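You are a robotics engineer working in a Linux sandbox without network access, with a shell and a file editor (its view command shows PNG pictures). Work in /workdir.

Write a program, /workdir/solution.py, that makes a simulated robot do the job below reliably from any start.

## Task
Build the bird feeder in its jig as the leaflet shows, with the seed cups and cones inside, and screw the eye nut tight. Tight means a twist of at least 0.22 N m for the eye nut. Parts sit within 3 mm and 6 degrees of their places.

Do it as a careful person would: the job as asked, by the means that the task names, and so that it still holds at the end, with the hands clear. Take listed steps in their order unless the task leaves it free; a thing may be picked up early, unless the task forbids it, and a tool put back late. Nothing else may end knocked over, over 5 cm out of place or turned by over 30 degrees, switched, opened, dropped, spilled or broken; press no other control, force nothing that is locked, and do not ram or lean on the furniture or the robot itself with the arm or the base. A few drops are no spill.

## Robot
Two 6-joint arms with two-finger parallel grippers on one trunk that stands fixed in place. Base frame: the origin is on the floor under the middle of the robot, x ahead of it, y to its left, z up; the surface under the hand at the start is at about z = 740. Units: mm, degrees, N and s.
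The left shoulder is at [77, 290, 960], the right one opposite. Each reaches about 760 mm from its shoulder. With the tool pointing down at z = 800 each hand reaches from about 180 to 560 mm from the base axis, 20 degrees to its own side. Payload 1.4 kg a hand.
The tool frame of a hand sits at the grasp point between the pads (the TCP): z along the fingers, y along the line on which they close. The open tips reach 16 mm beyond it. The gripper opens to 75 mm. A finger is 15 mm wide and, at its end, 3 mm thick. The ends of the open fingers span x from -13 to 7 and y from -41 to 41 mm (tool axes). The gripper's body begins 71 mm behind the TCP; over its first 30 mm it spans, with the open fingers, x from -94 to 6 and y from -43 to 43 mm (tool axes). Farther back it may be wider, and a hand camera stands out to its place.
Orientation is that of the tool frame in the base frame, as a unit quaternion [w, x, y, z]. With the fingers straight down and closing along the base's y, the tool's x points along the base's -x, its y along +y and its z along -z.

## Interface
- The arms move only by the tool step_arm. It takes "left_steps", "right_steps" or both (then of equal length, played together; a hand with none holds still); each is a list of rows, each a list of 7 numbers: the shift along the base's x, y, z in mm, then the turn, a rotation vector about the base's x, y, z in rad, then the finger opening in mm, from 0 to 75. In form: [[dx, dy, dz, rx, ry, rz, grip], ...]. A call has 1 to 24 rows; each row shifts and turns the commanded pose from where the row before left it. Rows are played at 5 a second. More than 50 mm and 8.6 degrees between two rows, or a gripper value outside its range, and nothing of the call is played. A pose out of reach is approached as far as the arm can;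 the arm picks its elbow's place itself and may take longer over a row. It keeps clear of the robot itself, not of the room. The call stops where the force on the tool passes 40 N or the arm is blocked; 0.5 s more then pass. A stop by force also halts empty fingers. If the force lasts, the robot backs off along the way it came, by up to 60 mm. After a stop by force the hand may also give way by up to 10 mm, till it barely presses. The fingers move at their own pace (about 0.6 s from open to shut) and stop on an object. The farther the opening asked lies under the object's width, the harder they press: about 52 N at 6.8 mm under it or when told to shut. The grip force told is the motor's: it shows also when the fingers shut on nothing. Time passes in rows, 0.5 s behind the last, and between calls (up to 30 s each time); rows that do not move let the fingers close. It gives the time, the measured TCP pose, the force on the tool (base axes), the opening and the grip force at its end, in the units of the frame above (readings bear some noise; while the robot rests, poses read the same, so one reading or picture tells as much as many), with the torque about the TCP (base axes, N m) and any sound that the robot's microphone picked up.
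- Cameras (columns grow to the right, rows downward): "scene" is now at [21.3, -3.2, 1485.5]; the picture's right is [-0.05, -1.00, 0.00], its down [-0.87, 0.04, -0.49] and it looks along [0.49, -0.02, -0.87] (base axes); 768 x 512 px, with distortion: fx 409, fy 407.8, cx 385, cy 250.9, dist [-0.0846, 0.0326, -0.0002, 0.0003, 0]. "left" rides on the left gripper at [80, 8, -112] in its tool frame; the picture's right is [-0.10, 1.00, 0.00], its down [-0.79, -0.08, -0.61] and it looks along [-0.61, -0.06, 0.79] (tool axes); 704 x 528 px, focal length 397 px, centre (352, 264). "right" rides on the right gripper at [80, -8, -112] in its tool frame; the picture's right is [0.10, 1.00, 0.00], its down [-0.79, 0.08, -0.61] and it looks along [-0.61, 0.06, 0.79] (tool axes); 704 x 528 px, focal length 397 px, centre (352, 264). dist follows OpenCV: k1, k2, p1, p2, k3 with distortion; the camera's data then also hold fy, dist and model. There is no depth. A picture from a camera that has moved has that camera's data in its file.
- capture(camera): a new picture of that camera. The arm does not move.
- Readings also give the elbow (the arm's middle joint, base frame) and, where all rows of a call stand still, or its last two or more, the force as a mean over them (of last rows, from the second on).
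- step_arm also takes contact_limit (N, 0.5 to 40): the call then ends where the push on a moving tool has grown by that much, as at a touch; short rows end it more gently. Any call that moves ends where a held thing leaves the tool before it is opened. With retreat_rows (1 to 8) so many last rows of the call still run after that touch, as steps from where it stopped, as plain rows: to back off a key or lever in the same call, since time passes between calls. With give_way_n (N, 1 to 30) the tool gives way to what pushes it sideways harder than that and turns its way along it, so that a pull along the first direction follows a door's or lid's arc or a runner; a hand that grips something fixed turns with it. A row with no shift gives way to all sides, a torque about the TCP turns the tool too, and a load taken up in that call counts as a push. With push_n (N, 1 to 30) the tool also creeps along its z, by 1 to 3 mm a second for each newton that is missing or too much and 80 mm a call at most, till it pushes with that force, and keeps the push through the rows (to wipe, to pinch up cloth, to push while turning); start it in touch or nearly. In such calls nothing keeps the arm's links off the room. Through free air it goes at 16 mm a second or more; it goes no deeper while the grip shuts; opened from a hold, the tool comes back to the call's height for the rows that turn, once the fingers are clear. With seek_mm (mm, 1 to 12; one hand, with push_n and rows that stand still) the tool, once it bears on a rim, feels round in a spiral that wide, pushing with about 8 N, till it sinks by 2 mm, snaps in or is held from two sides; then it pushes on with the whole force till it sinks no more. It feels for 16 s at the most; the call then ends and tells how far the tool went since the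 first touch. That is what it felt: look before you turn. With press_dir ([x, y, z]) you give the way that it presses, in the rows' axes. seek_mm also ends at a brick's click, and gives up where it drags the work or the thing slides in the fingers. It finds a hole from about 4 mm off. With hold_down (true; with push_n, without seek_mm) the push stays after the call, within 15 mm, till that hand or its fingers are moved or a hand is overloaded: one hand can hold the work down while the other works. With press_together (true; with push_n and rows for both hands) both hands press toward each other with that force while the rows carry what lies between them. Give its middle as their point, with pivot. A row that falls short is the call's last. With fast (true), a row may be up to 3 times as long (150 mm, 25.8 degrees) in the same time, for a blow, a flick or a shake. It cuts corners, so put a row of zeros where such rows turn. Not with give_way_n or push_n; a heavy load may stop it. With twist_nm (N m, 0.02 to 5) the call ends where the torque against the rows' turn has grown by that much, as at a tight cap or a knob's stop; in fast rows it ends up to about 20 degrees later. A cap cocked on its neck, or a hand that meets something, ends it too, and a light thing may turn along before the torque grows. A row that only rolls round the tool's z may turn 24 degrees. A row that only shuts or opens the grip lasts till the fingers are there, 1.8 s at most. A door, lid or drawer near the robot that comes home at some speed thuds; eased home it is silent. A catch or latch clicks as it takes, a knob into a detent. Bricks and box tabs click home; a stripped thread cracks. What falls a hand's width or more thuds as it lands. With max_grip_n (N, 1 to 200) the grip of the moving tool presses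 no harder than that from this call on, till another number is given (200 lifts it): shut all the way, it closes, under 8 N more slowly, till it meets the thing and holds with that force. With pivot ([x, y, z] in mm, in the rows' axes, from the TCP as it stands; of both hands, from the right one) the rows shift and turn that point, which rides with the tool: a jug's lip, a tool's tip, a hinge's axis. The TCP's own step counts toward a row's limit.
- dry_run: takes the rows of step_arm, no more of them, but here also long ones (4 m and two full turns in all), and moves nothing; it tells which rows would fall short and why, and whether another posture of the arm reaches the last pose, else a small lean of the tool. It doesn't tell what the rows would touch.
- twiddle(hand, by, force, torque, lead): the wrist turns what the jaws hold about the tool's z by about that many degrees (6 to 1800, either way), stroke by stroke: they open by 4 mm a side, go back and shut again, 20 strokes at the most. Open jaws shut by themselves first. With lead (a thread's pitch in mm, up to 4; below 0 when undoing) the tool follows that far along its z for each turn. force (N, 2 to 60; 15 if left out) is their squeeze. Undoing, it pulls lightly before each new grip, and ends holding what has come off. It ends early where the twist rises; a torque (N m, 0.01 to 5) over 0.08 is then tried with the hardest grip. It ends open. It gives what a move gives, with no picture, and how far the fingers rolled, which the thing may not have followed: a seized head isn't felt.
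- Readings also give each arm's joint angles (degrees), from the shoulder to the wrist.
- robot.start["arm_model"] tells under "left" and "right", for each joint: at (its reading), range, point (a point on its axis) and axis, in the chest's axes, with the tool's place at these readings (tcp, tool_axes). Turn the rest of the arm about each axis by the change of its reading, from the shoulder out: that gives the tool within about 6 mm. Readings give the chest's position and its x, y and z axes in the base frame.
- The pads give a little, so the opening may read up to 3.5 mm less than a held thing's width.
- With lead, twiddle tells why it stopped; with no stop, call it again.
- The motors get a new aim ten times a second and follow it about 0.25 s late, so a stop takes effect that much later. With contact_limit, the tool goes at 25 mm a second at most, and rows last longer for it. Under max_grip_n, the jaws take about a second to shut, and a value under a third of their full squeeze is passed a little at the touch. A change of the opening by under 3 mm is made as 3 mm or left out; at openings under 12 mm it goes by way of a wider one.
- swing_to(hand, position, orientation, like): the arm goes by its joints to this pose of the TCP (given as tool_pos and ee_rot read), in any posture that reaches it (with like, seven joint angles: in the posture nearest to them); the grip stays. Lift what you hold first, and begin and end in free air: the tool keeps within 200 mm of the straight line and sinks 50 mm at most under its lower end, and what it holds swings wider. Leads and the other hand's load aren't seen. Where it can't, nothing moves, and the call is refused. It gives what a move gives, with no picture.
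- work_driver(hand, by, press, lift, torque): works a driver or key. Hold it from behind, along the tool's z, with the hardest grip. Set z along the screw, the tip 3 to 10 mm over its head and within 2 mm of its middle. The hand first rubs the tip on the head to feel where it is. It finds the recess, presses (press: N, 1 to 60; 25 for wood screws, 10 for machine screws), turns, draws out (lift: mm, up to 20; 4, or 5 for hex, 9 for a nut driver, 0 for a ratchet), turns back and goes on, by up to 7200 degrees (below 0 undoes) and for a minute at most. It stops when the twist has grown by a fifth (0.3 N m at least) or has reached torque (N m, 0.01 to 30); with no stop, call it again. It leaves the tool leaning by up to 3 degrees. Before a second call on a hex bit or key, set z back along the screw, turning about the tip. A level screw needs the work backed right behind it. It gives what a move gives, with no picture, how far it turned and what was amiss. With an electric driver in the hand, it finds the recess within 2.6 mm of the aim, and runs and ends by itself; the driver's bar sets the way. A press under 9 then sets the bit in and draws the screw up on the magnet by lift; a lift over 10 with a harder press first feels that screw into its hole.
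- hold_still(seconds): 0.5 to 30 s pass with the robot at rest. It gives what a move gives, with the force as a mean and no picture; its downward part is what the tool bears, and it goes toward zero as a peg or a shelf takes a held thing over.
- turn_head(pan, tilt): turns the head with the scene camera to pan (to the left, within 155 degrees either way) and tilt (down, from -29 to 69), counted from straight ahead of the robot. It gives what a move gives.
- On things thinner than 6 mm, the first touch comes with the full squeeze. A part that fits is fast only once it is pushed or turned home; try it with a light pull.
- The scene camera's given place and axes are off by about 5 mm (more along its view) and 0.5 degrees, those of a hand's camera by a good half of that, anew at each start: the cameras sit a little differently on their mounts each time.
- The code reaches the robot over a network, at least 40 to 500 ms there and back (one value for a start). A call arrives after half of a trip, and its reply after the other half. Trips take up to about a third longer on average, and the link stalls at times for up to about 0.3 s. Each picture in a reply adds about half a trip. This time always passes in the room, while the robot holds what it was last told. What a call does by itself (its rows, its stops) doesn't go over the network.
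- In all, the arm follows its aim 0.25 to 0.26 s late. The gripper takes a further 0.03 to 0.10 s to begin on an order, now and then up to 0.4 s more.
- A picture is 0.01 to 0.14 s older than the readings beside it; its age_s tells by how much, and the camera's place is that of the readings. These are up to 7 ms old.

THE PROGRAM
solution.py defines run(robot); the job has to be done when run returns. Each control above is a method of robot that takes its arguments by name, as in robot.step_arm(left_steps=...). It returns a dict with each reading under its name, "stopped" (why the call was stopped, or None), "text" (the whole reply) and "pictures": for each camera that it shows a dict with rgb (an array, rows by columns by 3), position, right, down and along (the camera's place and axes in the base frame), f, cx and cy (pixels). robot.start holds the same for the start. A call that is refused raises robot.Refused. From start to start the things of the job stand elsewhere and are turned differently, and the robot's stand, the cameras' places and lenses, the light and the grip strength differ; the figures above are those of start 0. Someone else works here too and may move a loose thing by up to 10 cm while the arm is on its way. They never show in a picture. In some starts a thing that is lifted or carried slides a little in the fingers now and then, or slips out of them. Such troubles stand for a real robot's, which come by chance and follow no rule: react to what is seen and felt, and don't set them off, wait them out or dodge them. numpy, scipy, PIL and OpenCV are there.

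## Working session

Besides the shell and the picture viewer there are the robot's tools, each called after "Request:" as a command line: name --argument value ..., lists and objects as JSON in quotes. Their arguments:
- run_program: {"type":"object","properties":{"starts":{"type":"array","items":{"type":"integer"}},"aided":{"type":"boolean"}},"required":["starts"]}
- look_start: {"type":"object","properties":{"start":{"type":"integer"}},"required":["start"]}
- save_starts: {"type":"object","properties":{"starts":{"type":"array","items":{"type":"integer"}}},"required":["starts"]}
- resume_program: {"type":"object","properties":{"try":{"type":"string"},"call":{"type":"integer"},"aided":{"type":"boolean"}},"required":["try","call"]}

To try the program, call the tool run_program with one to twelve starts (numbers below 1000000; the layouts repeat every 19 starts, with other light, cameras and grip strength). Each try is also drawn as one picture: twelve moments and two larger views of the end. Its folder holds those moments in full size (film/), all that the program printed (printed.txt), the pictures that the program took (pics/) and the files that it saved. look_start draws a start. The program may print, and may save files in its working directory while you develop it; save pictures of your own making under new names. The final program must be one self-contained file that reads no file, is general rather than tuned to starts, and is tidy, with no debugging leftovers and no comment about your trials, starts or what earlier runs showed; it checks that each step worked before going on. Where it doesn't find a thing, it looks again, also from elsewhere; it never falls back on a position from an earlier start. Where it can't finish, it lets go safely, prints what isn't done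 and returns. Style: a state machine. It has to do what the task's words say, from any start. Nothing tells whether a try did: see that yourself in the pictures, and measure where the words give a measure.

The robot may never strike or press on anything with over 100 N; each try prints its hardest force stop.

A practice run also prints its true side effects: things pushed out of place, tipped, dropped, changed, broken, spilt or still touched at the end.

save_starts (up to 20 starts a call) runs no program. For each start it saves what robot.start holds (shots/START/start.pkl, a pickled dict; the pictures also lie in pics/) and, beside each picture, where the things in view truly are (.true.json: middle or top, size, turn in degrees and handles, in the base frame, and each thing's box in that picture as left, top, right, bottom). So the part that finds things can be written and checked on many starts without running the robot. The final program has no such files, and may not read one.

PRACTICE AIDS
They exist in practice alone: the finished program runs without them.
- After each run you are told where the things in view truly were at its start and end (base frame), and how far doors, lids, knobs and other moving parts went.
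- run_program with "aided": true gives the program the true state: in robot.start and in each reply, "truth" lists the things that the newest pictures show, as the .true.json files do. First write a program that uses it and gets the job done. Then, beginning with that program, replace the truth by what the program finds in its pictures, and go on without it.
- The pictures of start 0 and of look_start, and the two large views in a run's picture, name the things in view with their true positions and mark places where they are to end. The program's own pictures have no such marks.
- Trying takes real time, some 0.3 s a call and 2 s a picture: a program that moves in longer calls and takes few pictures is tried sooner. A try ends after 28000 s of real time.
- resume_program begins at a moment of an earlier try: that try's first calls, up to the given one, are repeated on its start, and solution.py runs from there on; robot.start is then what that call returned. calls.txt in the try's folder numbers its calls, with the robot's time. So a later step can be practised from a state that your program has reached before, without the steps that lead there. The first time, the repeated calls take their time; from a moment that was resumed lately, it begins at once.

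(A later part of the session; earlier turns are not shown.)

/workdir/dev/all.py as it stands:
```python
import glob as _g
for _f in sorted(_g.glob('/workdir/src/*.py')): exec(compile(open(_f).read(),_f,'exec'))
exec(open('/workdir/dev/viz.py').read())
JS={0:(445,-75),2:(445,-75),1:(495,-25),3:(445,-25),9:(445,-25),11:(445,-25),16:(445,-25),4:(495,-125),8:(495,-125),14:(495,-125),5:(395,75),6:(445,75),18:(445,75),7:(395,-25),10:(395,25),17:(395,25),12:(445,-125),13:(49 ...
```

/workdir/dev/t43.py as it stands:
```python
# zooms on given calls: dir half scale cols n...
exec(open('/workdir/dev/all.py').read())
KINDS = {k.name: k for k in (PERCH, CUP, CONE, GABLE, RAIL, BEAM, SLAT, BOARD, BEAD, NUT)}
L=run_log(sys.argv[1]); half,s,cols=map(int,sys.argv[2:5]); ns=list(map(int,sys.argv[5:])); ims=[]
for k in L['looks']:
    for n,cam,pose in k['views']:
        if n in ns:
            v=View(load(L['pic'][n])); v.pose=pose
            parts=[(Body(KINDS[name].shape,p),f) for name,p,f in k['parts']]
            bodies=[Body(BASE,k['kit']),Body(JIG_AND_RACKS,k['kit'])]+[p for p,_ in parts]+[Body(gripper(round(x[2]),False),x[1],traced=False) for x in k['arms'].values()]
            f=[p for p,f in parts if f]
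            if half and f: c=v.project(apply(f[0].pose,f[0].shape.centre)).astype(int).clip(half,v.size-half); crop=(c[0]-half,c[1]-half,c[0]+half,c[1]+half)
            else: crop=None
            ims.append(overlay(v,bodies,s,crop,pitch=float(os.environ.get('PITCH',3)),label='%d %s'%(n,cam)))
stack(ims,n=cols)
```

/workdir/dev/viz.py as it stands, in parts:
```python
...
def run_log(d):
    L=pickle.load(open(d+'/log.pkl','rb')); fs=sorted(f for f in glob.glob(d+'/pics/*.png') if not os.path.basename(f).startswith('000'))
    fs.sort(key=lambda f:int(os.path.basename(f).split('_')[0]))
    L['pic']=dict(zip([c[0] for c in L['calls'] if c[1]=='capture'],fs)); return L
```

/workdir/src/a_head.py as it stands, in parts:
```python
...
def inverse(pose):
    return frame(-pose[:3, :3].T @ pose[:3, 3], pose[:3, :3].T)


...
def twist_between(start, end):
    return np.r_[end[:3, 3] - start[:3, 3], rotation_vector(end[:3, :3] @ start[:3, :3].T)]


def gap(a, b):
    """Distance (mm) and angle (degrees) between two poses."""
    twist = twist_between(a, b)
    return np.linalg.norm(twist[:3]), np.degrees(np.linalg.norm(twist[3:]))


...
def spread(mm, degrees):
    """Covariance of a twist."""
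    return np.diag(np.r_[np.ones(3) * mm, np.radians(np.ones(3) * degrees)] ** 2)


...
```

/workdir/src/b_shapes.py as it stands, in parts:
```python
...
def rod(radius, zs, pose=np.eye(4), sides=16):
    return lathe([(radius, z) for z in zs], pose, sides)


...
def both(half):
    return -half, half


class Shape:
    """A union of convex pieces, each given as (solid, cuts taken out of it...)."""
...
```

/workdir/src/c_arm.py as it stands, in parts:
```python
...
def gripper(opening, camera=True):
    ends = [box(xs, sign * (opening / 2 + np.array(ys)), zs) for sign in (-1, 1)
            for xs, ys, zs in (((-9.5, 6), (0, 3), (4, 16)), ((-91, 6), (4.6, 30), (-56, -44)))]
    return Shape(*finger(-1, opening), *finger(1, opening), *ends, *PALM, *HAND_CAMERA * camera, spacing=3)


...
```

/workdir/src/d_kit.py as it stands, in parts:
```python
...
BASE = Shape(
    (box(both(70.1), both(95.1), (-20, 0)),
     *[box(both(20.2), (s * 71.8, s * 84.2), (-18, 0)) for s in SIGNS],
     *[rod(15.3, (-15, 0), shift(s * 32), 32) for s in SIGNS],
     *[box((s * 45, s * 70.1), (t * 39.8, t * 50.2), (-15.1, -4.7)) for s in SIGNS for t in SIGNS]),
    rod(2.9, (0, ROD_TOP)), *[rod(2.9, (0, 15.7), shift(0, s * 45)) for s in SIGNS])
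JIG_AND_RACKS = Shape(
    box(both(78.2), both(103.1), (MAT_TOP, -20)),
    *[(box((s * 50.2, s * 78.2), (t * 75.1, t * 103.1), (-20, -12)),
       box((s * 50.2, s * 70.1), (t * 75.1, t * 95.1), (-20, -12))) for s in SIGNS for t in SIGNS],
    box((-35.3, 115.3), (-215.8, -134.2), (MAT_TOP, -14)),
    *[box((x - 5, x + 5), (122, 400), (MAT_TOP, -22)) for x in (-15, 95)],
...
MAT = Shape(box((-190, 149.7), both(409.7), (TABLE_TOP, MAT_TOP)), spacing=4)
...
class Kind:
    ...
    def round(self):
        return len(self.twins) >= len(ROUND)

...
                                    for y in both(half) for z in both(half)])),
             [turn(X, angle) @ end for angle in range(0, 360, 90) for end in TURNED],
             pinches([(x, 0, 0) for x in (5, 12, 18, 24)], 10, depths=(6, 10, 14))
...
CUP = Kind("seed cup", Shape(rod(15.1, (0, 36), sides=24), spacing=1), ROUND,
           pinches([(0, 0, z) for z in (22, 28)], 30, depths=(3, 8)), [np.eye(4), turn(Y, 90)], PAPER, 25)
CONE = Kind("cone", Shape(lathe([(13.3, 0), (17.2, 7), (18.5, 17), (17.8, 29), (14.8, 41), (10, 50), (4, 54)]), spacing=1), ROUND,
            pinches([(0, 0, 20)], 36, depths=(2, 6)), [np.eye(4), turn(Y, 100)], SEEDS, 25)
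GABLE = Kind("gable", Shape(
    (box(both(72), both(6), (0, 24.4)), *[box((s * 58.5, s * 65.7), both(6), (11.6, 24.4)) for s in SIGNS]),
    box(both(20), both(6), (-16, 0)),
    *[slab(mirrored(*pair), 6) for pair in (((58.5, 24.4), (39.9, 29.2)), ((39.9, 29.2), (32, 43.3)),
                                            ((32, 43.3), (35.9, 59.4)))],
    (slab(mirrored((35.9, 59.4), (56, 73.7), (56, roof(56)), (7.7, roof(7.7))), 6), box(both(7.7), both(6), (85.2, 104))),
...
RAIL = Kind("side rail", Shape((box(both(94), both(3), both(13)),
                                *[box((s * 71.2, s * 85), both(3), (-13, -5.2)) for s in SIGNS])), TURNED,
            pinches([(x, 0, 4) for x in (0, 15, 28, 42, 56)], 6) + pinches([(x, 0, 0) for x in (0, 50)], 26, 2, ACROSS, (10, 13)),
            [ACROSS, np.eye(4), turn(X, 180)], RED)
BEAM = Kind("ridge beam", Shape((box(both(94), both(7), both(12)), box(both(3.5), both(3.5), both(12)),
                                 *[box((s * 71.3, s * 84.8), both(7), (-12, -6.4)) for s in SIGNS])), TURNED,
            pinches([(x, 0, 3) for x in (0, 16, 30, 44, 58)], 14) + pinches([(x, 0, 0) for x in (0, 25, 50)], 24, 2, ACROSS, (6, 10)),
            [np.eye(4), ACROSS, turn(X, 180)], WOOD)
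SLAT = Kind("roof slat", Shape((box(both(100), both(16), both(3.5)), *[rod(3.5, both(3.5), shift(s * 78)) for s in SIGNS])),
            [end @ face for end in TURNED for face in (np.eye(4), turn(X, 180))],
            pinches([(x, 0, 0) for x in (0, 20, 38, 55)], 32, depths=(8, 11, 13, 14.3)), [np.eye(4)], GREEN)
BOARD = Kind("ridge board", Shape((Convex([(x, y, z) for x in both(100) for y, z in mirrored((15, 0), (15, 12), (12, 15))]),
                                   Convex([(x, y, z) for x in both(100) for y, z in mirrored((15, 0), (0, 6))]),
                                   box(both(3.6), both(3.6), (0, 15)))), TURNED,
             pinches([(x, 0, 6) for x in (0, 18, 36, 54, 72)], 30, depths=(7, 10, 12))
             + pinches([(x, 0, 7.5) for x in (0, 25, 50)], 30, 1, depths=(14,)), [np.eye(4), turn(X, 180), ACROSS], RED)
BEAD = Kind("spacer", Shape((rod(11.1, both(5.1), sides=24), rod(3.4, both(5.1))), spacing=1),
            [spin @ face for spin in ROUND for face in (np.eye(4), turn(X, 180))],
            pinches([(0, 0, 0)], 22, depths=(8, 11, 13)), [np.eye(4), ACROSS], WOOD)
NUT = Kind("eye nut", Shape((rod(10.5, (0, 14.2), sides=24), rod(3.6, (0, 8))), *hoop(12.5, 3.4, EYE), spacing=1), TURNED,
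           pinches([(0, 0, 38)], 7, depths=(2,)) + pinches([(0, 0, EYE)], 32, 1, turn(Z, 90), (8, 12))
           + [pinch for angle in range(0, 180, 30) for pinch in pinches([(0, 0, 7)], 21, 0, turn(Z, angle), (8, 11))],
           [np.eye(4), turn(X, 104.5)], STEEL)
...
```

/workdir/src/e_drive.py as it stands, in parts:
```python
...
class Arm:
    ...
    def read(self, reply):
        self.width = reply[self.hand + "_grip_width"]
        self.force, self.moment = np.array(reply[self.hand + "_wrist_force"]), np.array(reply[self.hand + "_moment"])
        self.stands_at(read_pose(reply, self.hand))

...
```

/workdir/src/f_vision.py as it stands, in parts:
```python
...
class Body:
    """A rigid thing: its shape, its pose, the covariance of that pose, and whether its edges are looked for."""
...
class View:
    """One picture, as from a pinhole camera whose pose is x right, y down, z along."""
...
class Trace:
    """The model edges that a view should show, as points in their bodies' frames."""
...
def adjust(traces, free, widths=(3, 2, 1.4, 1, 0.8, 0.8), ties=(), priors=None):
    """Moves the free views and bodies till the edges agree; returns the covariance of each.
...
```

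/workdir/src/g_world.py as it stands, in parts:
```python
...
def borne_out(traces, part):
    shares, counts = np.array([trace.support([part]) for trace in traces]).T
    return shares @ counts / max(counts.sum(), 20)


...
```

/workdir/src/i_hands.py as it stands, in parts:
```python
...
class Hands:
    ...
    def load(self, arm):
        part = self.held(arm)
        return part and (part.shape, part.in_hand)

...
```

```bash
cd /workdir; export OMP_NUM_THREADS=1; cat > dev/t44.py <<'E'
# joint fit of seated parts: dir first last stride
exec(open('/workdir/dev/all.py').read())
KINDS = {k.name: k for k in (PERCH, CUP, CONE, GABLE, RAIL, BEAM, SLAT, BOARD, BEAD, NUT)}
L=run_log(sys.argv[1]); a,b,st=map(int,sys.argv[2:5])
looks=[k for k in L['looks'] if a<=k['views'][0][0]<=b][::st]; kit=looks[0]['kit']
final=[(n,p) for n,p,f in looks[-1]['parts']]
bodies=[Body(KINDS[n].shape,p,spread(2,1.5)) for n,p in final]
fixed=[Body(BASE,kit),Body(JIG_AND_RACKS,kit),Body(MAT,kit)]
items=[]
for k in looks:
    here=[]
    for name,p,f in k['parts']:
        m=[bd for (n,q),bd in zip(final,bodies) if n==name and gap(p,q)[0]<.01]
        here.append(m[0] if m else Body(KINDS[name].shape,p,traced=False))
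    for n,cam,pose in k['views']:
        v=View(load(L['pic'][n])); v.pose=pose; v.cov=spread(3,.7)
        items.append((v,fixed+here+[Body(gripper(round(x[2]),False),x[1],traced=False) for x in k['arms'].values()]))
print(len(items)); pri={x:x.pose for x in bodies+[v for v,_ in items]}
for w in ((2,1.4,1),(1.4,1,.8,.8),(1,.8,.8)):
    tr=[Trace(v,B,None,4) for v,B in items]; cov=adjust(tr,list(pri),w,priors=pri)
for (n,p),bd in zip(final,bodies):
    t=twist_between(p,bd.pose); print('%-11s'%n,(inverse(kit)@p)[:3,3].round(1),'d',t[:3].round(2),np.degrees(t[3:]).round(1),'sd',np.sqrt(np.diag(cov[bd]))[:3].round(2),'sup %.2f'%borne_out(tr,bd))
E
sed -i 's/^np.set_print.*//' dev/t44.py; python3 dev/t44.py runs/025_start116 640 910 3
cat > /tmp/b1.py <<'E'
exec(open('/workdir/dev/all.py').read())
KINDS = {k.name: k for k in (PERCH, CUP, CONE, GABLE, RAIL, BEAM, SLAT, BOARD, BEAD, NUT)}
L=run_log('runs/025_start116')
for n0 in (841,843,851,854,858,864):
    k=[k for k in L['looks'] if k['views'][0][0]==n0][0]; vs=[]
    for n,cam,pose in k['views']: v=View(load(L['pic'][n])); v.pose=pose; vs.append(v)
    p=[p for n,p,f in k['parts'] if f][0]; out=[]
    for h in (4.6,5.1,5.5,6,6.5):
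        bd=Body(Shape((rod(11.1,both(h),sides=24),rod(3.4,both(h))),spacing=1),p,spread(2,3)); B=[bd]+[Body(gripper(round(x[2]),False),x[1],traced=False) for x in k['arms'].values()]
        for w in ((2,1.4,1),(1,.8,.8)): tr=[Trace(v,B,[bd],1) for v in vs]; adjust(tr,[bd],w,priors={bd:p})
        out.append('%.1f:%.3f z%.1f'%(h,borne_out(tr,bd),bd.pose[2,3]-778))
    print(n0,out)
E
python3 /tmp/b1.py
```

```text
34
perch       [ 81. -45. -10.] d [-1.9   0.61  1.38] [-0.7  0.1  0.3] sd [0.34 0.63 0.58] sup 0.72
perch       [ 81.  45. -10.] d [-0.77 -0.21 -0.35] [ 1.   2.3 -0.7] sd [0.12 0.31 0.27] sup 0.90
perch       [-81. -45. -10.] d [ 0.59  0.47 -0.33] [-2.2 -1.6 -0.4] sd [0.08 0.14 0.15] sup 0.84
perch       [-81.  45. -10.] d [ 0.6   0.41 -0.41] [-0.2 -2.  -0.1] sd [0.06 0.06 0.11] sup 0.85
roof slat   [-51.3   0.   90. ] d [-0.68  0.38  1.21] [ 0.   0.2 -0.2] sd [0.03 0.04 0.04] sup 0.80
roof slat   [51.3  0.  90. ] d [ 0.76 -0.13  0.84] [ 0.1  0.4 -0.2] sd [0.05 0.06 0.06] sup 0.82
roof slat   [ 20.7   0.  102.4] d [ 0.48 -0.07  0.86] [-0.2  0.3 -0.4] sd [0.05 0.06 0.07] sup 0.72
roof slat   [-20.7   0.  102.4] d [-0.2   0.42  1.19] [-0.1  0.4 -0.1] sd [0.04 0.13 0.05] sup 0.81
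gable       [ 0. 78.  0.] d [0.09 0.35 1.25] [-0.1 -0.  -0.2] sd [0.04 0.04 0.04] sup 0.71
gable       [ -0. -78.   0.] d [-0.08  0.18  1.27] [ 0.  -0.1 -0.2] sd [0.06 0.11 0.04] sup 0.70
side rail   [62.1  0.  16.8] d [0.54 0.08 0.11] [ 0.2 -0.4 -0. ] sd [0.07 0.08 0.09] sup 0.75
side rail   [-62.1   0.   16.8] d [0.14 0.31 0.61] [-0.  -0.4 -0.1] sd [0.03 0.09 0.05] sup 0.82
ridge board [  0.    0.  108.5] d [-0.06  0.62  1.9 ] [ 0.  -1.5 -0.2] sd [0.04 0.12 0.06] sup 0.87
ridge beam  [ 0.   0.  91.6] d [-0.13  0.09  0.95] [-0.  -0.1 -0.3] sd [0.04 0.04 0.04] sup 0.84
spacer      [  0.    0.  128.5] d [-0.32  0.48  3.65] [-0.  -0.4 -0. ] sd [0.13 0.12 0.14] sup 0.78
seed cup    [ 32.   0. -15.] d [ 0.5  -0.46  2.29] [-0.2 -1.3  0.2] sd [0.22 0.19 0.09] sup 0.71
cone        [  0. -45.   0.] d [ 1.3  -1.34  0.33] [-1.9 -1.5 -0.4] sd [0.37 0.33 0.17] sup 0.48
cone        [-0. 45.  0.] d [-0.05 -0.05  0.47] [-1.   0.8 -0.1] sd [0.17 0.18 0.12] sup 0.52
eye nut     [ -1.7  -3.  148. ] d [-0.4   0.36  1.8 ] [ 0.  -0.3 -0.2] sd [0.16 0.14 0.12] sup 0.67
seed cup    [-32.   0. -15.] d [-0.07  0.28  0.24] [-0.6 -1.2  0.4] sd [0.32 0.29 0.11] sup 0.82
841 ['4.6:0.820 z-22.1', '5.1:0.831 z-22.9', '5.5:0.831 z-23.7', '6.0:0.830 z-24.4', '6.5:0.829 z-25.0']
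843 ['4.6:0.800 z-21.6', '5.1:0.822 z-22.7', '5.5:0.829 z-23.5', '6.0:0.830 z-24.3', '6.5:0.824 z-24.9']
851 ['4.6:0.673 z177.1', '5.1:0.750 z177.1', '5.5:0.722 z177.1', '6.0:0.654 z176.4', '6.5:0.627 z176.1']
854 ['4.6:0.665 z156.2', '5.1:0.752 z155.8', '5.5:0.725 z155.8', '6.0:0.645 z155.1', '6.5:0.608 z154.8']
858 ['4.6:0.698 z148.2', '5.1:0.766 z147.9', '5.5:0.729 z147.8', '6.0:0.667 z147.2', '6.5:0.650 z146.8']
864 ['4.6:0.700 z130.9', '5.1:0.731 z130.6', '5.5:0.679 z130.3', '6.0:0.673 z129.5', '6.5:0.659 z129.1']
```

```bash
cd /workdir; export OMP_NUM_THREADS=1; awk '/call 143 /{f=1} /call 385 /{f=0} f' runs/025_start116/printed.txt | sed -E 's/ +/ /g' | cut -c1-130 | sed -n '22,62p'; PITCH=4 python3 dev/t43.py runs/025_start116 75 2 5 146 160 167 187 192 204 205 233 234 353 354 360 370 383 384 >/dev/null 2>&1
```

```text
 shut [-0.5 0.9 0. -0.1 -0.1 0.1] 29.1 30 [0. 0. 0.7]
 look r#200 d1.0/0.2 | [ 0.8 -0. 0.8 0.2 -0.4 -0.1] s0.77
 -- fit seed cup [-152 3 2] for 4 call 200 cost 3.4 right g [-0.9 -1. 35.5] z [-0.1 0.1 -1. ] [-0.1 0.2 -1. ] stop 0 sl 15 0s
 look r#203 d2.3/0.2 l#204 d0.6/0.4 | [-0. -1.2 2.4 0. 0. 0.1] s0.74
 look r#206 d0.6/0.3 l#207 d0.6/0.1 | [ 0.4 0.5 0.9 0.2 -0.2 0. ] s0.73
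 hover [ -0.4 0.5 -18.3] tilt [ 0.1 -0.1 -0. ] F [-3.9 -0.3 -0.7]
 down [ 1.3 0.7 -14.3] tilt [-0.3 0.2 0. ] F [ 4.4 -1.1 9.4]
 look r#211 d0.9/0.1 l#212 d0.5/0.1 | [-0.1 -0.8 0.2 0.1 -0.2 0. ] s0.72
 hover [ -1.2 0.4 -19.6] tilt [-0.1 -0.1 -0. ] F [-1.8 -0.9 0. ]
 rub [-1.5 -0.4 -7.7] tilt [ 0.2 -0.4 -0.2] F [ 0.2 0.3 -1.6]
 down [-0.2 -1.3 -5.2] tilt [ 0.3 -0.2 0.1] F [ 3.6 1.9 -0.9]
 look r#217 d1.2/0.1 l#218 d0.4/0.1 | [-0.9 2. -0.2 1.1 0.6 0. ] s0.69
 seen [ 0.8 0.6 -5. ] tilt [-0.8 0.4 0. ] F [ 3.6 1.9 -0.9]
 push 0 [ 0.5 0.5 -1.8] tilt [-0.8 0.1 0.1] F [-1.3 -0.6 4.6]
 push 0 [ 0.4 1.8 -2.5] tilt [-0.7 0.1 0. ] F [-2.7 -1.4 3.1]
 push 3 [ 0.6 1.3 -1.6] tilt [-0.7 -0.2 -0.1] F [ 3.7 -0.7 7.8]
 push 7 [ 0.7 0.9 -1. ] tilt [-0.6 -0.1 0. ] F [ 2.6 -0.4 12. ]
 home [ 0.7 1. -1.2] tilt [-0.5 -0.2 0. ] F [3.7 0.9 8.4]
 look r#228 d0.7/0.1 l#229 d0.3/0.1 | [ 1.8 -3. 0.4 -0.9 -4.3 -0.1] s0.81
 END [-0.7 -1.2 -2.7] tilt [-0. -4.6 -0. ] F [ 2.9 0.5 -0.6]
Trouble: the seed cup is not quite in its seat.
 look l#236 d0.4/0.1
 look l#238 d0.6/0.2
 look r#240 d1.2/0.1
 look r#242 d0.3/0.1
 look r#244 d1.2/0.2
 look l#246 d1.8/0.4
 survey [('board', 5.7, 40, 437, -28, 7), (' beam', 3.4, 41, -358, -8, 1), ('pacer', 3.0, -55, -406, -25, 0), ('d cup', 2.9, 33, -
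 == take seed cup [ 33 -1 -12] for 4 call 246 cost 10.0 right g [-0.5 0. 36. ] z [ 0. 0.2 -1. ] [-0. 0.2 -1. ] stop 0 sl 22 3s
 look r#249 d1.5/0.3 | [ 1. -2.3 -2.3 -3.4 -1. -0.3] s0.92
 look r#252 d0.7/0.1 | [-1. 3.9 1. 6.4 1.5 0.5] s0.75
 shut [-0.2 1.2 -1. -0.2 0.1 0. ] 28.9 30 [0.4 0.1 1.9]
 look r#257 d0.8/0.2 | [-0.1 1.2 0.9 -0.8 -0.3 -0. ] s0.84
 -- fit seed cup [ 27 -19 123] for 4 call 257 cost 3.8 right g [ 1.7 0.8 34.9] z [ 0. 0.2 -1. ] [-0.1 0.2 -1. ] stop 0 sl 22 0s
 look r#260 d1.8/0.2 l#261 d1.1/0.3 | [ 1. -1.3 1. -0. -0.1 0. ] s0.80
 look r#263 d1.1/0.4 l#264 d1.0/0.0 | [-0.2 0.1 1.1 0.2 -0.1 0.1] s0.72
 hover [ 1.8 -0.3 -17.6] tilt [-0.1 0.1 0.1] F [-1.4 -0.1 -0.2]
 down [ 0.9 0.9 -14.5] tilt [-0.4 0.2 0. ] F [2.8 0. 5. ]
 look r#268 d0.6/0.2 l#269 d1.0/0.0 | [-0.2 -0.1 0. -0.1 -0.2 0. ] s0.73
 hover [ -1.3 0.7 -19.6] tilt [-0.1 -0.3 -0. ] F [-2.3 -1.1 -0.5]
 rub [ -0.5 -1.1 -10.3] tilt [ 0.3 -0.6 -0.1] F [ 3.7 1.8 -0.2]
```

View /workdir/pics/z.png

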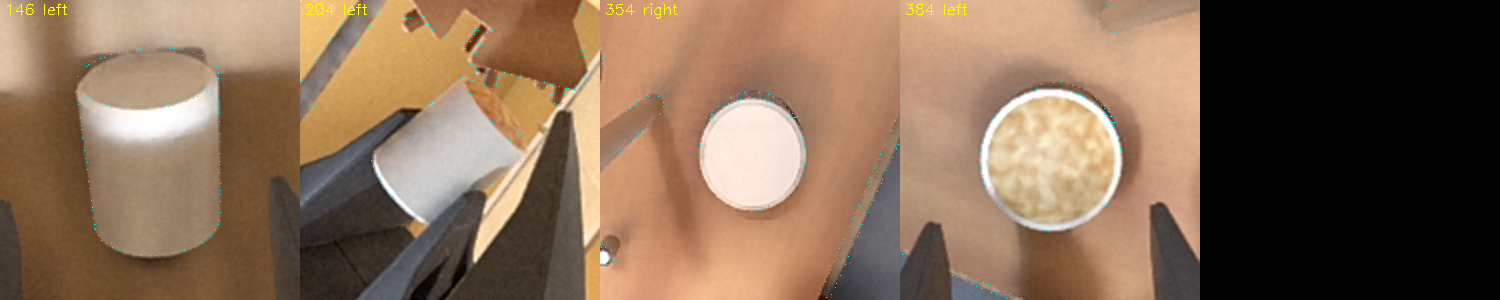

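```bash
cd /workdir; wc -l src/*.py; ls dev; ls runs | tail -20; free -m; nproc
```

```text
    97 src/a_head.py
   169 src/b_shapes.py
   123 src/c_arm.py
   189 src/d_kit.py
   201 src/e_drive.py
   243 src/f_vision.py
   298 src/g_find.py
   263 src/g_world.py
   376 src/h_plan.py
   447 src/i_hands.py
   313 src/j_build.py
  2719 total
all.py
ba.py
base0.py
base1.py
cam.py
ed.py
fake.py
finger.pkl
fitpar.py
found_a.pkl
found_b.pkl
hook.py
jl.py
kin.py
ks.py
mk.sh
model.py
mos.py
p1.py
p2.py
p3.py
p4.py
p5.py
p6.py
par5.pkl
plot.py
poses5.pkl
sm.sh
st.py
sv.py
t1.py
t10.py
t11.py
t12.py
t13.py
t14.py
t15.py
t16.py
t17.py
t18.py
t19.py
t2.py
t20.py
t21.py
t22.py
t23.py
t24.py
t25.py
t26.py
t27.py
t28.py
t29.py
t3.py
t30.py
t31.py
t32.py
t33.py
t34.py
t35.py
t36.py
t37.py
t38.py
t39.py
t4.py
t40.py
t41.py
t42.py
t43.py
t44.py
t5.py
t6.py
t7.py
t8.py
t9.py
viz.py
x1.py
x10.py
x11.py
x12.py
x13.py
x2.py
x3.py
x4.py
x5.py
x6.py
x7.py
x8.py
x9.py
xb.py
zoom.py
022_start86
022_start88
022_start94
023_start102
023_start104
023_start96
023_start98
024_start102
025_start105
025_start106
025_start107
025_start108
025_start109
025_start110
025_start111
025_start112
025_start113
025_start114
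025_start115
025_start116
               total        used        free      shared  buff/cache   available
Mem:            3984         357        3487          13         364        3626
Swap:              0           0           0
2
```

```bash
cd /workdir; cat src/a_head.py src/b_shapes.py src/d_kit.py
```

```text
"""Builds the bird feeder in its jig, step by step as the leaflet shows."""
import copy
import heapq
import itertools
from dataclasses import dataclass
from functools import cached_property, lru_cache

import cv2
import numpy as np
from scipy.sparse.csgraph import dijkstra
from scipy.spatial import ConvexHull, cKDTree
from scipy.spatial.transform import Rotation

HANDS = ("left", "right")
X, Y, Z = np.eye(3)
RNG = np.random.default_rng(1)
SPHERE = Rotation.random(120, random_state=1).apply(Z)


# ---------------------------------------------------------------- poses (4 x 4, mm)

def unit(v):
    return v / np.maximum(np.linalg.norm(v, axis=-1, keepdims=True), 1e-9)


def rotation(vector):
    return cv2.Rodrigues(np.asarray(vector, float))[0]


def rotation_vector(matrix):
    return Rotation.from_matrix(matrix).as_rotvec()


def frame(position=(0, 0, 0), axes=None):
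    pose = np.eye(4)
    pose[:3, 3] = position
    if axes is not None:
        pose[:3, :3] = axes
    return pose


def shift(x=0.0, y=0.0, z=0.0):
    return frame((x, y, z))


def turn(axis, degrees):
    return frame(axes=rotation(axis * np.radians(degrees)))


def inverse(pose):
    return frame(-pose[:3, :3].T @ pose[:3, 3], pose[:3, :3].T)


def apply(pose, points):
    return points @ pose[:3, :3].T + pose[:3, 3]


def moved(pose, offset):
    return frame(pose[:3, 3] + offset, pose[:3, :3])


def nudged(pose, twist):
    """The pose shifted by twist[:3] and turned by twist[3:] about its own origin (base axes)."""
    return frame(pose[:3, 3] + twist[:3], rotation(twist[3:]) @ pose[:3, :3])


def twist_between(start, end):
    return np.r_[end[:3, 3] - start[:3, 3], rotation_vector(end[:3, :3] @ start[:3, :3].T)]


def gap(a, b):
    """Distance (mm) and angle (degrees) between two poses."""
    twist = twist_between(a, b)
    return np.linalg.norm(twist[:3]), np.degrees(np.linalg.norm(twist[3:]))


def unspun(pose, like):
    """The pose, turned about its own z to be nearest to another."""
    relative = pose[:3, :3].T @ like[:3, :3]
    return pose @ turn(Z, np.degrees(np.arctan2(relative[1, 0] - relative[0, 1], relative[0, 0] + relative[1, 1])))


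def spread(mm, degrees):
    """Covariance of a twist."""
    return np.diag(np.r_[np.ones(3) * mm, np.radians(np.ones(3) * degrees)] ** 2)


def skew(v):
    return np.array([[0, -v[2], v[1]], [v[2], 0, -v[0]], [-v[1], v[0], 0]])


def lever(offset):
    """Maps a twist about one point to the same motion about a point that far off."""
    matrix = np.eye(6)
    matrix[:3, 3:] = -skew(offset)
    return matrix


# ---------------------------------------------------------------- solids

class Convex:
    """The convex hull of some points, with its face planes and edges."""

    def __init__(self, points):
        hull = ConvexHull(np.asarray(points, float))
        self.corners = hull.points[hull.vertices]
        planes = np.unique(hull.equations.round(6), axis=0)
        self.normals, self.offsets = planes[:, :3], planes[:, 3]
        self.centre = (self.corners.min(0) + self.corners.max(0)) / 2
        self.radius = np.linalg.norm(self.corners - self.centre, axis=1).max()
        self.triangles = hull.points[hull.simplices]
        self.edges = []
        for i, neighbours in enumerate(hull.neighbors):
            for k, j in enumerate(neighbours):
                first, second = hull.equations[i, :3], hull.equations[j, :3]
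                if j > i and first @ second < 0.9999:
                    self.edges.append((*np.delete(self.triangles[i], k, 0), first, second))

    def planes_within(self, whole):
        """The face planes; as a cut in another solid, less those where it opens to the outside."""
        planes = np.c_[self.normals, self.offsets]
        if whole is self:
            return planes
        on_face = abs(self.normals @ self.corners.T + self.offsets[:, None]) < 0.01
        beyond = on_face @ self.corners / on_face.sum(1, keepdims=True) + 0.2 * self.normals
        return planes[(beyond @ whole.normals.T + whole.offsets).max(1) < 0]

    def span(self, origin, rays):
        """Where the rays enter and leave."""
        slope = rays @ self.normals.T + 1e-12
        reach = -(self.normals @ origin + self.offsets) / slope
        return np.where(slope < 0, reach, -np.inf).max(1), np.where(slope > 0, reach, np.inf).min(1)


def box(xs, ys, zs):
    return Convex(list(itertools.product(xs, ys, zs)))


def slab(outline, half):
    """An outline in x and z, with a thickness along y."""
    return Convex([(x, y, z) for x, z in outline for y in (-half, half)])


def lathe(profile, pose=np.eye(4), sides=24):
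    """A solid of revolution about z, from (radius, height) pairs."""
    angles = np.arange(sides) * 2 * np.pi / sides
    return Convex(apply(pose, np.array([(r * np.cos(a), r * np.sin(a), z) for r, z in profile for a in angles])))


def rod(radius, zs, pose=np.eye(4), sides=16):
    return lathe([(radius, z) for z in zs], pose, sides)


def hoop(radius, wire, height):
    """The pieces of a ring that stands in the plane of x and z."""
    cuts = [[(np.cos(a) * (radius + wire * np.cos(b)), wire * np.sin(b), height + np.sin(a) * (radius + wire * np.cos(b)))
             for b in np.arange(14) * np.pi / 7] for a in np.arange(19) * np.pi / 9]
    return [Convex(a + b) for a, b in zip(cuts, cuts[1:])]


def both(half):
    return -half, half


class Shape:
    """A union of convex pieces, each given as (solid, cuts taken out of it...)."""

    def __init__(self, *pieces, spacing=1.5):
        self.pieces = [piece if isinstance(piece, tuple) else (piece,) for piece in pieces]
        self.corners = np.vstack([piece[0].corners for piece in self.pieces])
        self.centre = (self.corners.min(0) + self.corners.max(0)) / 2
        self.radius = np.linalg.norm(self.corners - self.centre, axis=1).max()
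        self.spacing = spacing
        self._outline = self._skin = None
        planes = [solid.planes_within(piece[0]) for piece in self.pieces for solid in piece]
        self.faces = max(map(len, planes))
        self.planes = np.float32([np.resize(each, (self.faces, 4)) for each in planes]).transpose(1, 0, 2).reshape(-1, 4)
        self.first_solids = np.cumsum([0] + [len(piece) for piece in self.pieces[:-1]])
        self.is_cut = np.array([[k > 0] for piece in self.pieces for k in range(len(piece))])

    def distance(self, points):
        """How far each point is outside the shape, at the least."""
        if not len(points):
            return np.zeros(0)
        if len(points) > 3000:
            return np.concatenate([self.distance(some) for some in np.array_split(points, len(points) // 2000 + 1)])
        heights = self.planes[:, :3] @ points.T.astype(np.float32) + self.planes[:, 3:]
        distances = heights.reshape(self.faces, len(self.is_cut), len(points)).max(0)
        if len(self.is_cut) > len(self.pieces):
            distances = np.maximum.reduceat(np.where(self.is_cut, 1e-3 - distances, distances), self.first_solids)
        return distances.min(0)

    def cast(self, origin, rays):
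        """How far each unit ray goes before it meets the shape."""
        depth = np.full(len(rays), np.inf)
        for solid, *cuts in self.pieces:
            near = rays_near(origin, rays, solid.centre, solid.radius)
            if not len(near):
                continue
            enter, leave = solid.span(origin, rays[near])
            hit = leave > np.maximum(enter, 0)
            near, enter, leave = near[hit], enter[hit], leave[hit]
            spans = [cut.span(origin, rays[near]) for cut in cuts]
            for start, end in spans * 2:
                enter = np.where((start - 0.01 < enter) & (enter < end), end, enter)
            depth[near] = np.minimum(depth[near], np.where(enter < leave - 0.01, enter, np.inf))
        return depth

    @property
    def outline(self):
        """Points along the edges: place, tangent, way out, two face normals, whether round, length."""
        if self._outline is None:
            rows = []
            for piece in self.pieces:
                for solid in piece:
                    for a, b, first, second in solid.edges:
                        smooth = first @ second > 0.88
                        if smooth and solid is not piece[0]:
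                            continue
                        length = np.linalg.norm(b - a)
                        count = int(length / self.spacing + 0.77) or 1
                        rows += [[*(a + (b - a) * (k + 0.5) / count), *((b - a) / length), *first, *second,
                                  smooth, length / count] for k in range(count)]
            rows = np.array(rows)
            place, tangent, first, second = (rows[:, k:k + 3] for k in (0, 3, 6, 9))
            smooth = rows[:, 12] > 0
            angles = (np.arange(24)[:, None, None] + 0.37) * np.pi / 12
            around = np.cos(angles) * first + np.sin(angles) * np.cross(tangent, first)
            outside = self.distance((place + 0.2 * around).reshape(-1, 3)).reshape(24, -1) > 0
            share = outside.sum(0)
            keep = np.where(smooth, abs(share - 12) <= 3, (share % 24 > 0) & (abs(share - 12) > 1))
            out = unit((around * outside[..., None]).sum(0))
            first, second = (normal * np.sign((normal * out).sum(1, keepdims=True) + 1e-9) for normal in (first, second))
            self._outline = [column[keep] for column in (place, tangent, out, first, second, smooth, rows[:, 13],
                                                         (np.arange(len(rows)) * 0.6180339887) % 1)]
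        return self._outline

    @cached_property
    def wire(self):
        """Points along the edges of the uncut pieces, some 15 mm apart."""
        points = np.vstack([np.linspace(a, b, int(np.linalg.norm(b - a) / 15) + 2)
                            for piece in self.pieces for a, b, *_ in piece[0].edges])
        return np.unique(points.round(3), axis=0)

    @property
    def skin(self):
        """Points all over the surface, a few mm apart."""
        if self._skin is None:
            points = [self.outline[0]]
            for piece in self.pieces:
                for a, b, c in piece[0].triangles:
                    count = int(np.linalg.norm(np.cross(b - a, c - a)) / (4 * self.spacing ** 2))
                    weights = (np.arange(count)[:, None] * (0.7548776662, 0.5698402910) + 0.5) % 1
                    weights = np.where(weights.sum(1, keepdims=True) > 1, 1 - weights, weights)
                    points.append(a + weights @ np.array([b - a, c - a]))
            points = np.vstack(points)
            points = points[abs(self.distance(points)) < 0.1]
            self._skin = points[np.unique((points / (2 * self.spacing)).round(), axis=0, return_index=True)[1]]
        return self._skin


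def rays_near(origin, rays, centre, radius):
    offset = centre - origin
    square = offset @ offset - radius ** 2
    return np.arange(len(rays)) if square <= 0 else np.flatnonzero(rays @ offset > np.sqrt(square))



# ---------------------------------------------------------------- the kit; its origin is the middle of the base's top

TABLE_HEIGHT = 740.0
MAT_TOP, TABLE_TOP, ROD_TOP, ROOF_PITCH = -30.0, -38.0, 146.7, 22.0
LEAD_IN, THREAD_PITCH, NUT_HOME, EYE = 4.3, 1.0, 133.6, 28.7
SIGNS = (-1, 1)


def roof(x):
    return 107.0 - abs(x) * np.tan(np.radians(ROOF_PITCH))


def on_roof(x):
    return shift(x, 0, roof(x)) @ turn(Y, np.sign(x) * ROOF_PITCH)


def mirrored(*outline):
    return [(sign * x, z) for sign in SIGNS for x, z in outline]


BASE = Shape(
    (box(both(70.1), both(95.1), (-20, 0)),
     *[box(both(20.2), (s * 71.8, s * 84.2), (-18, 0)) for s in SIGNS],
     *[rod(15.3, (-15, 0), shift(s * 32), 32) for s in SIGNS],
     *[box((s * 45, s * 70.1), (t * 39.8, t * 50.2), (-15.1, -4.7)) for s in SIGNS for t in SIGNS]),
    rod(2.9, (0, ROD_TOP)), *[rod(2.9, (0, 15.7), shift(0, s * 45)) for s in SIGNS])
JIG_AND_RACKS = Shape(
    box(both(78.2), both(103.1), (MAT_TOP, -20)),
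    *[(box((s * 50.2, s * 78.2), (t * 75.1, t * 103.1), (-20, -12)),
       box((s * 50.2, s * 70.1), (t * 75.1, t * 95.1), (-20, -12))) for s in SIGNS for t in SIGNS],
    box((-35.3, 115.3), (-215.8, -134.2), (MAT_TOP, -14)),
    *[box((x - 5, x + 5), (122, 400), (MAT_TOP, -22)) for x in (-15, 95)],
    *[box((x - 3.9, x + 3.9), (125, 284.6), (MAT_TOP, -22)) for x in (-145.5, -110.5)],
    *[box((x - 8, x + 8), (-375, -235), (MAT_TOP, -20)) for x in (0, 80)],
    *[box((x - 8, x + 8), (y + t * 3.5, y + t * 9.7), (-20, -11)) for x in (0, 80) for y in (-255, -305) for t in SIGNS],
    *[rod(2.5, (MAT_TOP, -16), shift(-115, y)) for y in (-160.3, -230.3)])
MAT = Shape(box((-190, 149.7), both(409.7), (TABLE_TOP, MAT_TOP)), spacing=4)
TABLE = Shape(box((-220, 500), both(900), (TABLE_TOP - 100, TABLE_TOP)))
LEAFLET = Shape(box((165, 400), (-330, 330), (TABLE_TOP, 40)), box((200, 400), (-330, 330), (40, 130)),
                box((240, 400), (-330, 330), (130, 260)))

TURNED = [turn(Z, angle) for angle in (0, 180)]
ROUND = [turn(Z, angle) for angle in range(0, 360, 15)]


def pinches(points, width, cost=0.0, axes=np.eye(4), depths=(0, 6, 10)):
    """Places where the pads can take a part, closing along y of the given axes."""
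    return [(shift(*point) @ axes, width, cost + 0.02 * abs(point[0]), depths) for point in points]


@dataclass(eq=False)
class Kind:
    """One kind of part: its shape, the turns that leave it alike, how it can be held and how it can lie."""
    name: str
    shape: Shape
    twins: list
    pinches: list
    rests: list
    tones: tuple
    squeeze: float = 200

    @property
    def long(self):
        return self.shape.radius > 50

    @property
    def round(self):
        return len(self.twins) >= len(ROUND)

    @cached_property
    def template(self):
        """A few points on the edges (place, direction, face normals, whether round), and a few inside."""
        place, tangent, _, first, second, smooth, length, _ = self.shape.outline
        chosen = RNG.choice(len(place), 130, p=length / length.sum())
        direction = np.where(smooth[:, None], unit(first + second), tangent)
        inner = RNG.uniform(self.shape.corners.min(0), self.shape.corners.max(0), (600, 3))
        inner = inner[self.shape.distance(inner) < -1.5][:24]
        return *[column[chosen].astype(np.float32) for column in (place, direction, first, second)], smooth[chosen], inner

    @cached_property
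    def grasps(self):
        """Poses of the tool in the part's frame, with the width held and how poor the hold is."""
        found = []
        for pinch, width, cost, depths in self.pinches:
            for depth, lean, flip in itertools.product(depths, range(0, 360, 10), TURNED):
                pose = pinch @ turn(Y, lean) @ flip @ shift(2.5 - 0.2 * depth, 0, -depth)
                if gripper(width + 2).distance(apply(inverse(pose), self.shape.skin)).min() > 0:
                    found.append((pose, width, cost + 0.1 * depth))
        return [np.array(column) for column in zip(*found)]


# Tones: red over green and green over blue (as logarithms, less those of the mat), and how busy the texture is,
# each as a mean and a spread.
WOOD = (((0.37, 0.44, 0.05), (0.06, 0.06, 0.1)),)
RED = (((0.97, 0.2, 0.03), (0.15, 0.1, 0.1)),)
GREEN = (((-0.37, 0.35, 0.03), (0.1, 0.08, 0.1)),)
SEEDS = (((0.28, 0.5, 0.11), (0.06, 0.08, 0.05)),)
PAPER = (((0.13, 0.19, 0.03), (0.06, 0.08, 0.04)), ((0.21, 0.41, 0.035), (0.04, 0.06, 0.02)))
STEEL = (((0.08, 0.1, 0.15), (0.1, 0.12, 0.08)), ((0.19, 0.24, 0.07), (0.05, 0.06, 0.06)))
BACKGROUND = (((0.26, 0.39, 0.01), (0.035, 0.04, 0.02)), ((0, 0, 0.01), (0.04, 0.05, 0.02)))

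ACROSS = turn(X, 90)
PERCH = Kind("perch", Shape(Convex([(s * x, y, z) for s in SIGNS for x, half in ((31.5, 5), (33, 3.5))
                                    for y in both(half) for z in both(half)])),
             [turn(X, angle) @ end for angle in range(0, 360, 90) for end in TURNED],
             pinches([(x, 0, 0) for x in (5, 12, 18, 24)], 10, depths=(6, 10, 14))
             + pinches([(x, 0, 0) for x in (1, 8)], 10, 0.3, turn(Y, 5), (10, 15)), [np.eye(4)], WOOD, 30)
CUP = Kind("seed cup", Shape(rod(15.1, (0, 36), sides=24), spacing=1), ROUND,
           pinches([(0, 0, z) for z in (22, 28)], 30, depths=(3, 8)), [np.eye(4), turn(Y, 90)], PAPER, 25)
CONE = Kind("cone", Shape(lathe([(13.3, 0), (17.2, 7), (18.5, 17), (17.8, 29), (14.8, 41), (10, 50), (4, 54)]), spacing=1), ROUND,
            pinches([(0, 0, 20)], 36, depths=(2, 6)), [np.eye(4), turn(Y, 100)], SEEDS, 25)
GABLE = Kind("gable", Shape(
    (box(both(72), both(6), (0, 24.4)), *[box((s * 58.5, s * 65.7), both(6), (11.6, 24.4)) for s in SIGNS]),
    box(both(20), both(6), (-16, 0)),
    *[slab(mirrored(*pair), 6) for pair in (((58.5, 24.4), (39.9, 29.2)), ((39.9, 29.2), (32, 43.3)),
                                            ((32, 43.3), (35.9, 59.4)))],
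    (slab(mirrored((35.9, 59.4), (56, 73.7), (56, roof(56)), (7.7, roof(7.7))), 6), box(both(7.7), both(6), (85.2, 104))),
    *[rod(2.9, (0, 9.1), on_roof(s * x)) for s in SIGNS for x in (19.4, 50)]), TURNED,
    pinches([(0, 0, 72), (0, 0, 55), (24, 0, 80), (42, 0, 78), (20, 0, 45), (45, 0, 13)], 12, depths=(0, 6))
    + pinches([(0, 0, -8)], 40, 2, turn(Z, 90), (6, 10)), [ACROSS], WOOD)
RAIL = Kind("side rail", Shape((box(both(94), both(3), both(13)),
                                *[box((s * 71.2, s * 85), both(3), (-13, -5.2)) for s in SIGNS])), TURNED,
            pinches([(x, 0, 4) for x in (0, 15, 28, 42, 56)], 6) + pinches([(x, 0, 0) for x in (0, 50)], 26, 2, ACROSS, (10, 13)),
            [ACROSS, np.eye(4), turn(X, 180)], RED)
BEAM = Kind("ridge beam", Shape((box(both(94), both(7), both(12)), box(both(3.5), both(3.5), both(12)),
                                 *[box((s * 71.3, s * 84.8), both(7), (-12, -6.4)) for s in SIGNS])), TURNED,
            pinches([(x, 0, 3) for x in (0, 16, 30, 44, 58)], 14) + pinches([(x, 0, 0) for x in (0, 25, 50)], 24, 2, ACROSS, (6, 10)),
            [np.eye(4), ACROSS, turn(X, 180)], WOOD)
SLAT = Kind("roof slat", Shape((box(both(100), both(16), both(3.5)), *[rod(3.5, both(3.5), shift(s * 78)) for s in SIGNS])),
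            [end @ face for end in TURNED for face in (np.eye(4), turn(X, 180))],
            pinches([(x, 0, 0) for x in (0, 20, 38, 55)], 32, depths=(8, 11, 13, 14.3)), [np.eye(4)], GREEN)
BOARD = Kind("ridge board", Shape((Convex([(x, y, z) for x in both(100) for y, z in mirrored((15, 0), (15, 12), (12, 15))]),
                                   Convex([(x, y, z) for x in both(100) for y, z in mirrored((15, 0), (0, 6))]),
                                   box(both(3.6), both(3.6), (0, 15)))), TURNED,
             pinches([(x, 0, 6) for x in (0, 18, 36, 54, 72)], 30, depths=(7, 10, 12))
             + pinches([(x, 0, 7.5) for x in (0, 25, 50)], 30, 1, depths=(14,)), [np.eye(4), turn(X, 180), ACROSS], RED)
BEAD = Kind("spacer", Shape((rod(11.1, both(5.1), sides=24), rod(3.4, both(5.1))), spacing=1),
            [spin @ face for spin in ROUND for face in (np.eye(4), turn(X, 180))],
            pinches([(0, 0, 0)], 22, depths=(8, 11, 13)), [np.eye(4), ACROSS], WOOD)
NUT = Kind("eye nut", Shape((rod(10.5, (0, 14.2), sides=24), rod(3.6, (0, 8))), *hoop(12.5, 3.4, EYE), spacing=1), TURNED,
           pinches([(0, 0, 38)], 7, depths=(2,)) + pinches([(0, 0, EYE)], 32, 1, turn(Z, 90), (8, 12))
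           + [pinch for angle in range(0, 180, 30) for pinch in pinches([(0, 0, 7)], 21, 0, turn(Z, angle), (8, 11))],
           [np.eye(4), turn(X, 104.5)], STEEL)

RACKED = ([(PERCH, shift(-127.7, 142 + 42 * k, -17), 0) for k in range(4)]
          + [(SLAT, shift(40, 142 + 60 * k, -18.5), 0) for k in range(4)]
          + [(GABLE, shift(40, y, -14), 16) for y in (-150, -200)]
          + [(RAIL, shift(40, y, -7), 9) for y in (-255, -305)])
LOOSE = (CUP, CUP, CONE, CONE, BEAM, BOARD, BEAD, NUT)
PRESSABLE = (PERCH, RAIL, BEAM, SLAT, BOARD)


@dataclass(eq=False)
class Seat:
    """A part's place in the feeder, and the way it goes in.

    The gates are the distances short of home at which something has to enter; the nose is the point that enters first,
    or the middle of two that lie the reach to either side. It may be let go at one of the stops, rolled by one of the rolls.
    """
    kind: Kind
    pose: np.ndarray
    way: np.ndarray
    gates: tuple
    nose: tuple
    reach: float = 0.0
    stops: tuple = (0,)
    rolls: tuple = (0,)
    spins: tuple = (0,)

    @property
    def travel(self):
        return self.gates[0]


ALONG = turn(Z, 90)
LEAFLET_STEPS = (
    [Seat(PERCH, shift(s * 81, t * 45, -10), -s * X, (22,), (-s * 33, 0, 0), stops=(0, 5, 9)) for s in (1, -1) for t in SIGNS],
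    [Seat(CUP, shift(s * 32, 0, -15), -Z, (15,), (0, 0, 0), stops=(0, 7)) for s in (1, -1)],
    [Seat(CONE, shift(0, s * 45), -Z, (15.7,), (0, 0, 0)) for s in SIGNS],
    [Seat(GABLE, shift(0, s * 78), -Z, (16,), (0, 0, -16), 20) for s in (1, -1)],
    [Seat(RAIL, shift(s * 62.1, 0, 16.8) @ ALONG, -Z, (12.6, 7.8), (0, 0, -5.2), 78, (0, 4)) for s in (1, -1)],
    [Seat(BEAM, shift(0, 0, 91.6) @ ALONG, -Z, (67.1, 24.3, 5.6), (0, 0, -12), 78, (0, 15))],
    [Seat(SLAT, on_roof(x) @ shift(z=3.5) @ ALONG, -on_roof(x)[:3, 2], (9.1,), (0, 0, -3.5), 78, (0, 3, 4.6, 6),
          np.sign(x) * np.array((0, 6, 11))) for x in (-50, 50, 19.4, -19.4)],
    [Seat(BOARD, shift(0, 0, 108.5) @ ALONG, -Z, (32.2,), (0, 0, 6), stops=(0, 8))],
    [Seat(BEAD, shift(0, 0, 128.5), -Z, (23.2,), (0, 0, -5.1), stops=(0, 6, 12))],
    [Seat(NUT, shift(0, 0, ROD_TOP - LEAD_IN), -Z, (LEAD_IN,), (0, 0, 0), spins=range(0, 180, 15))])
```

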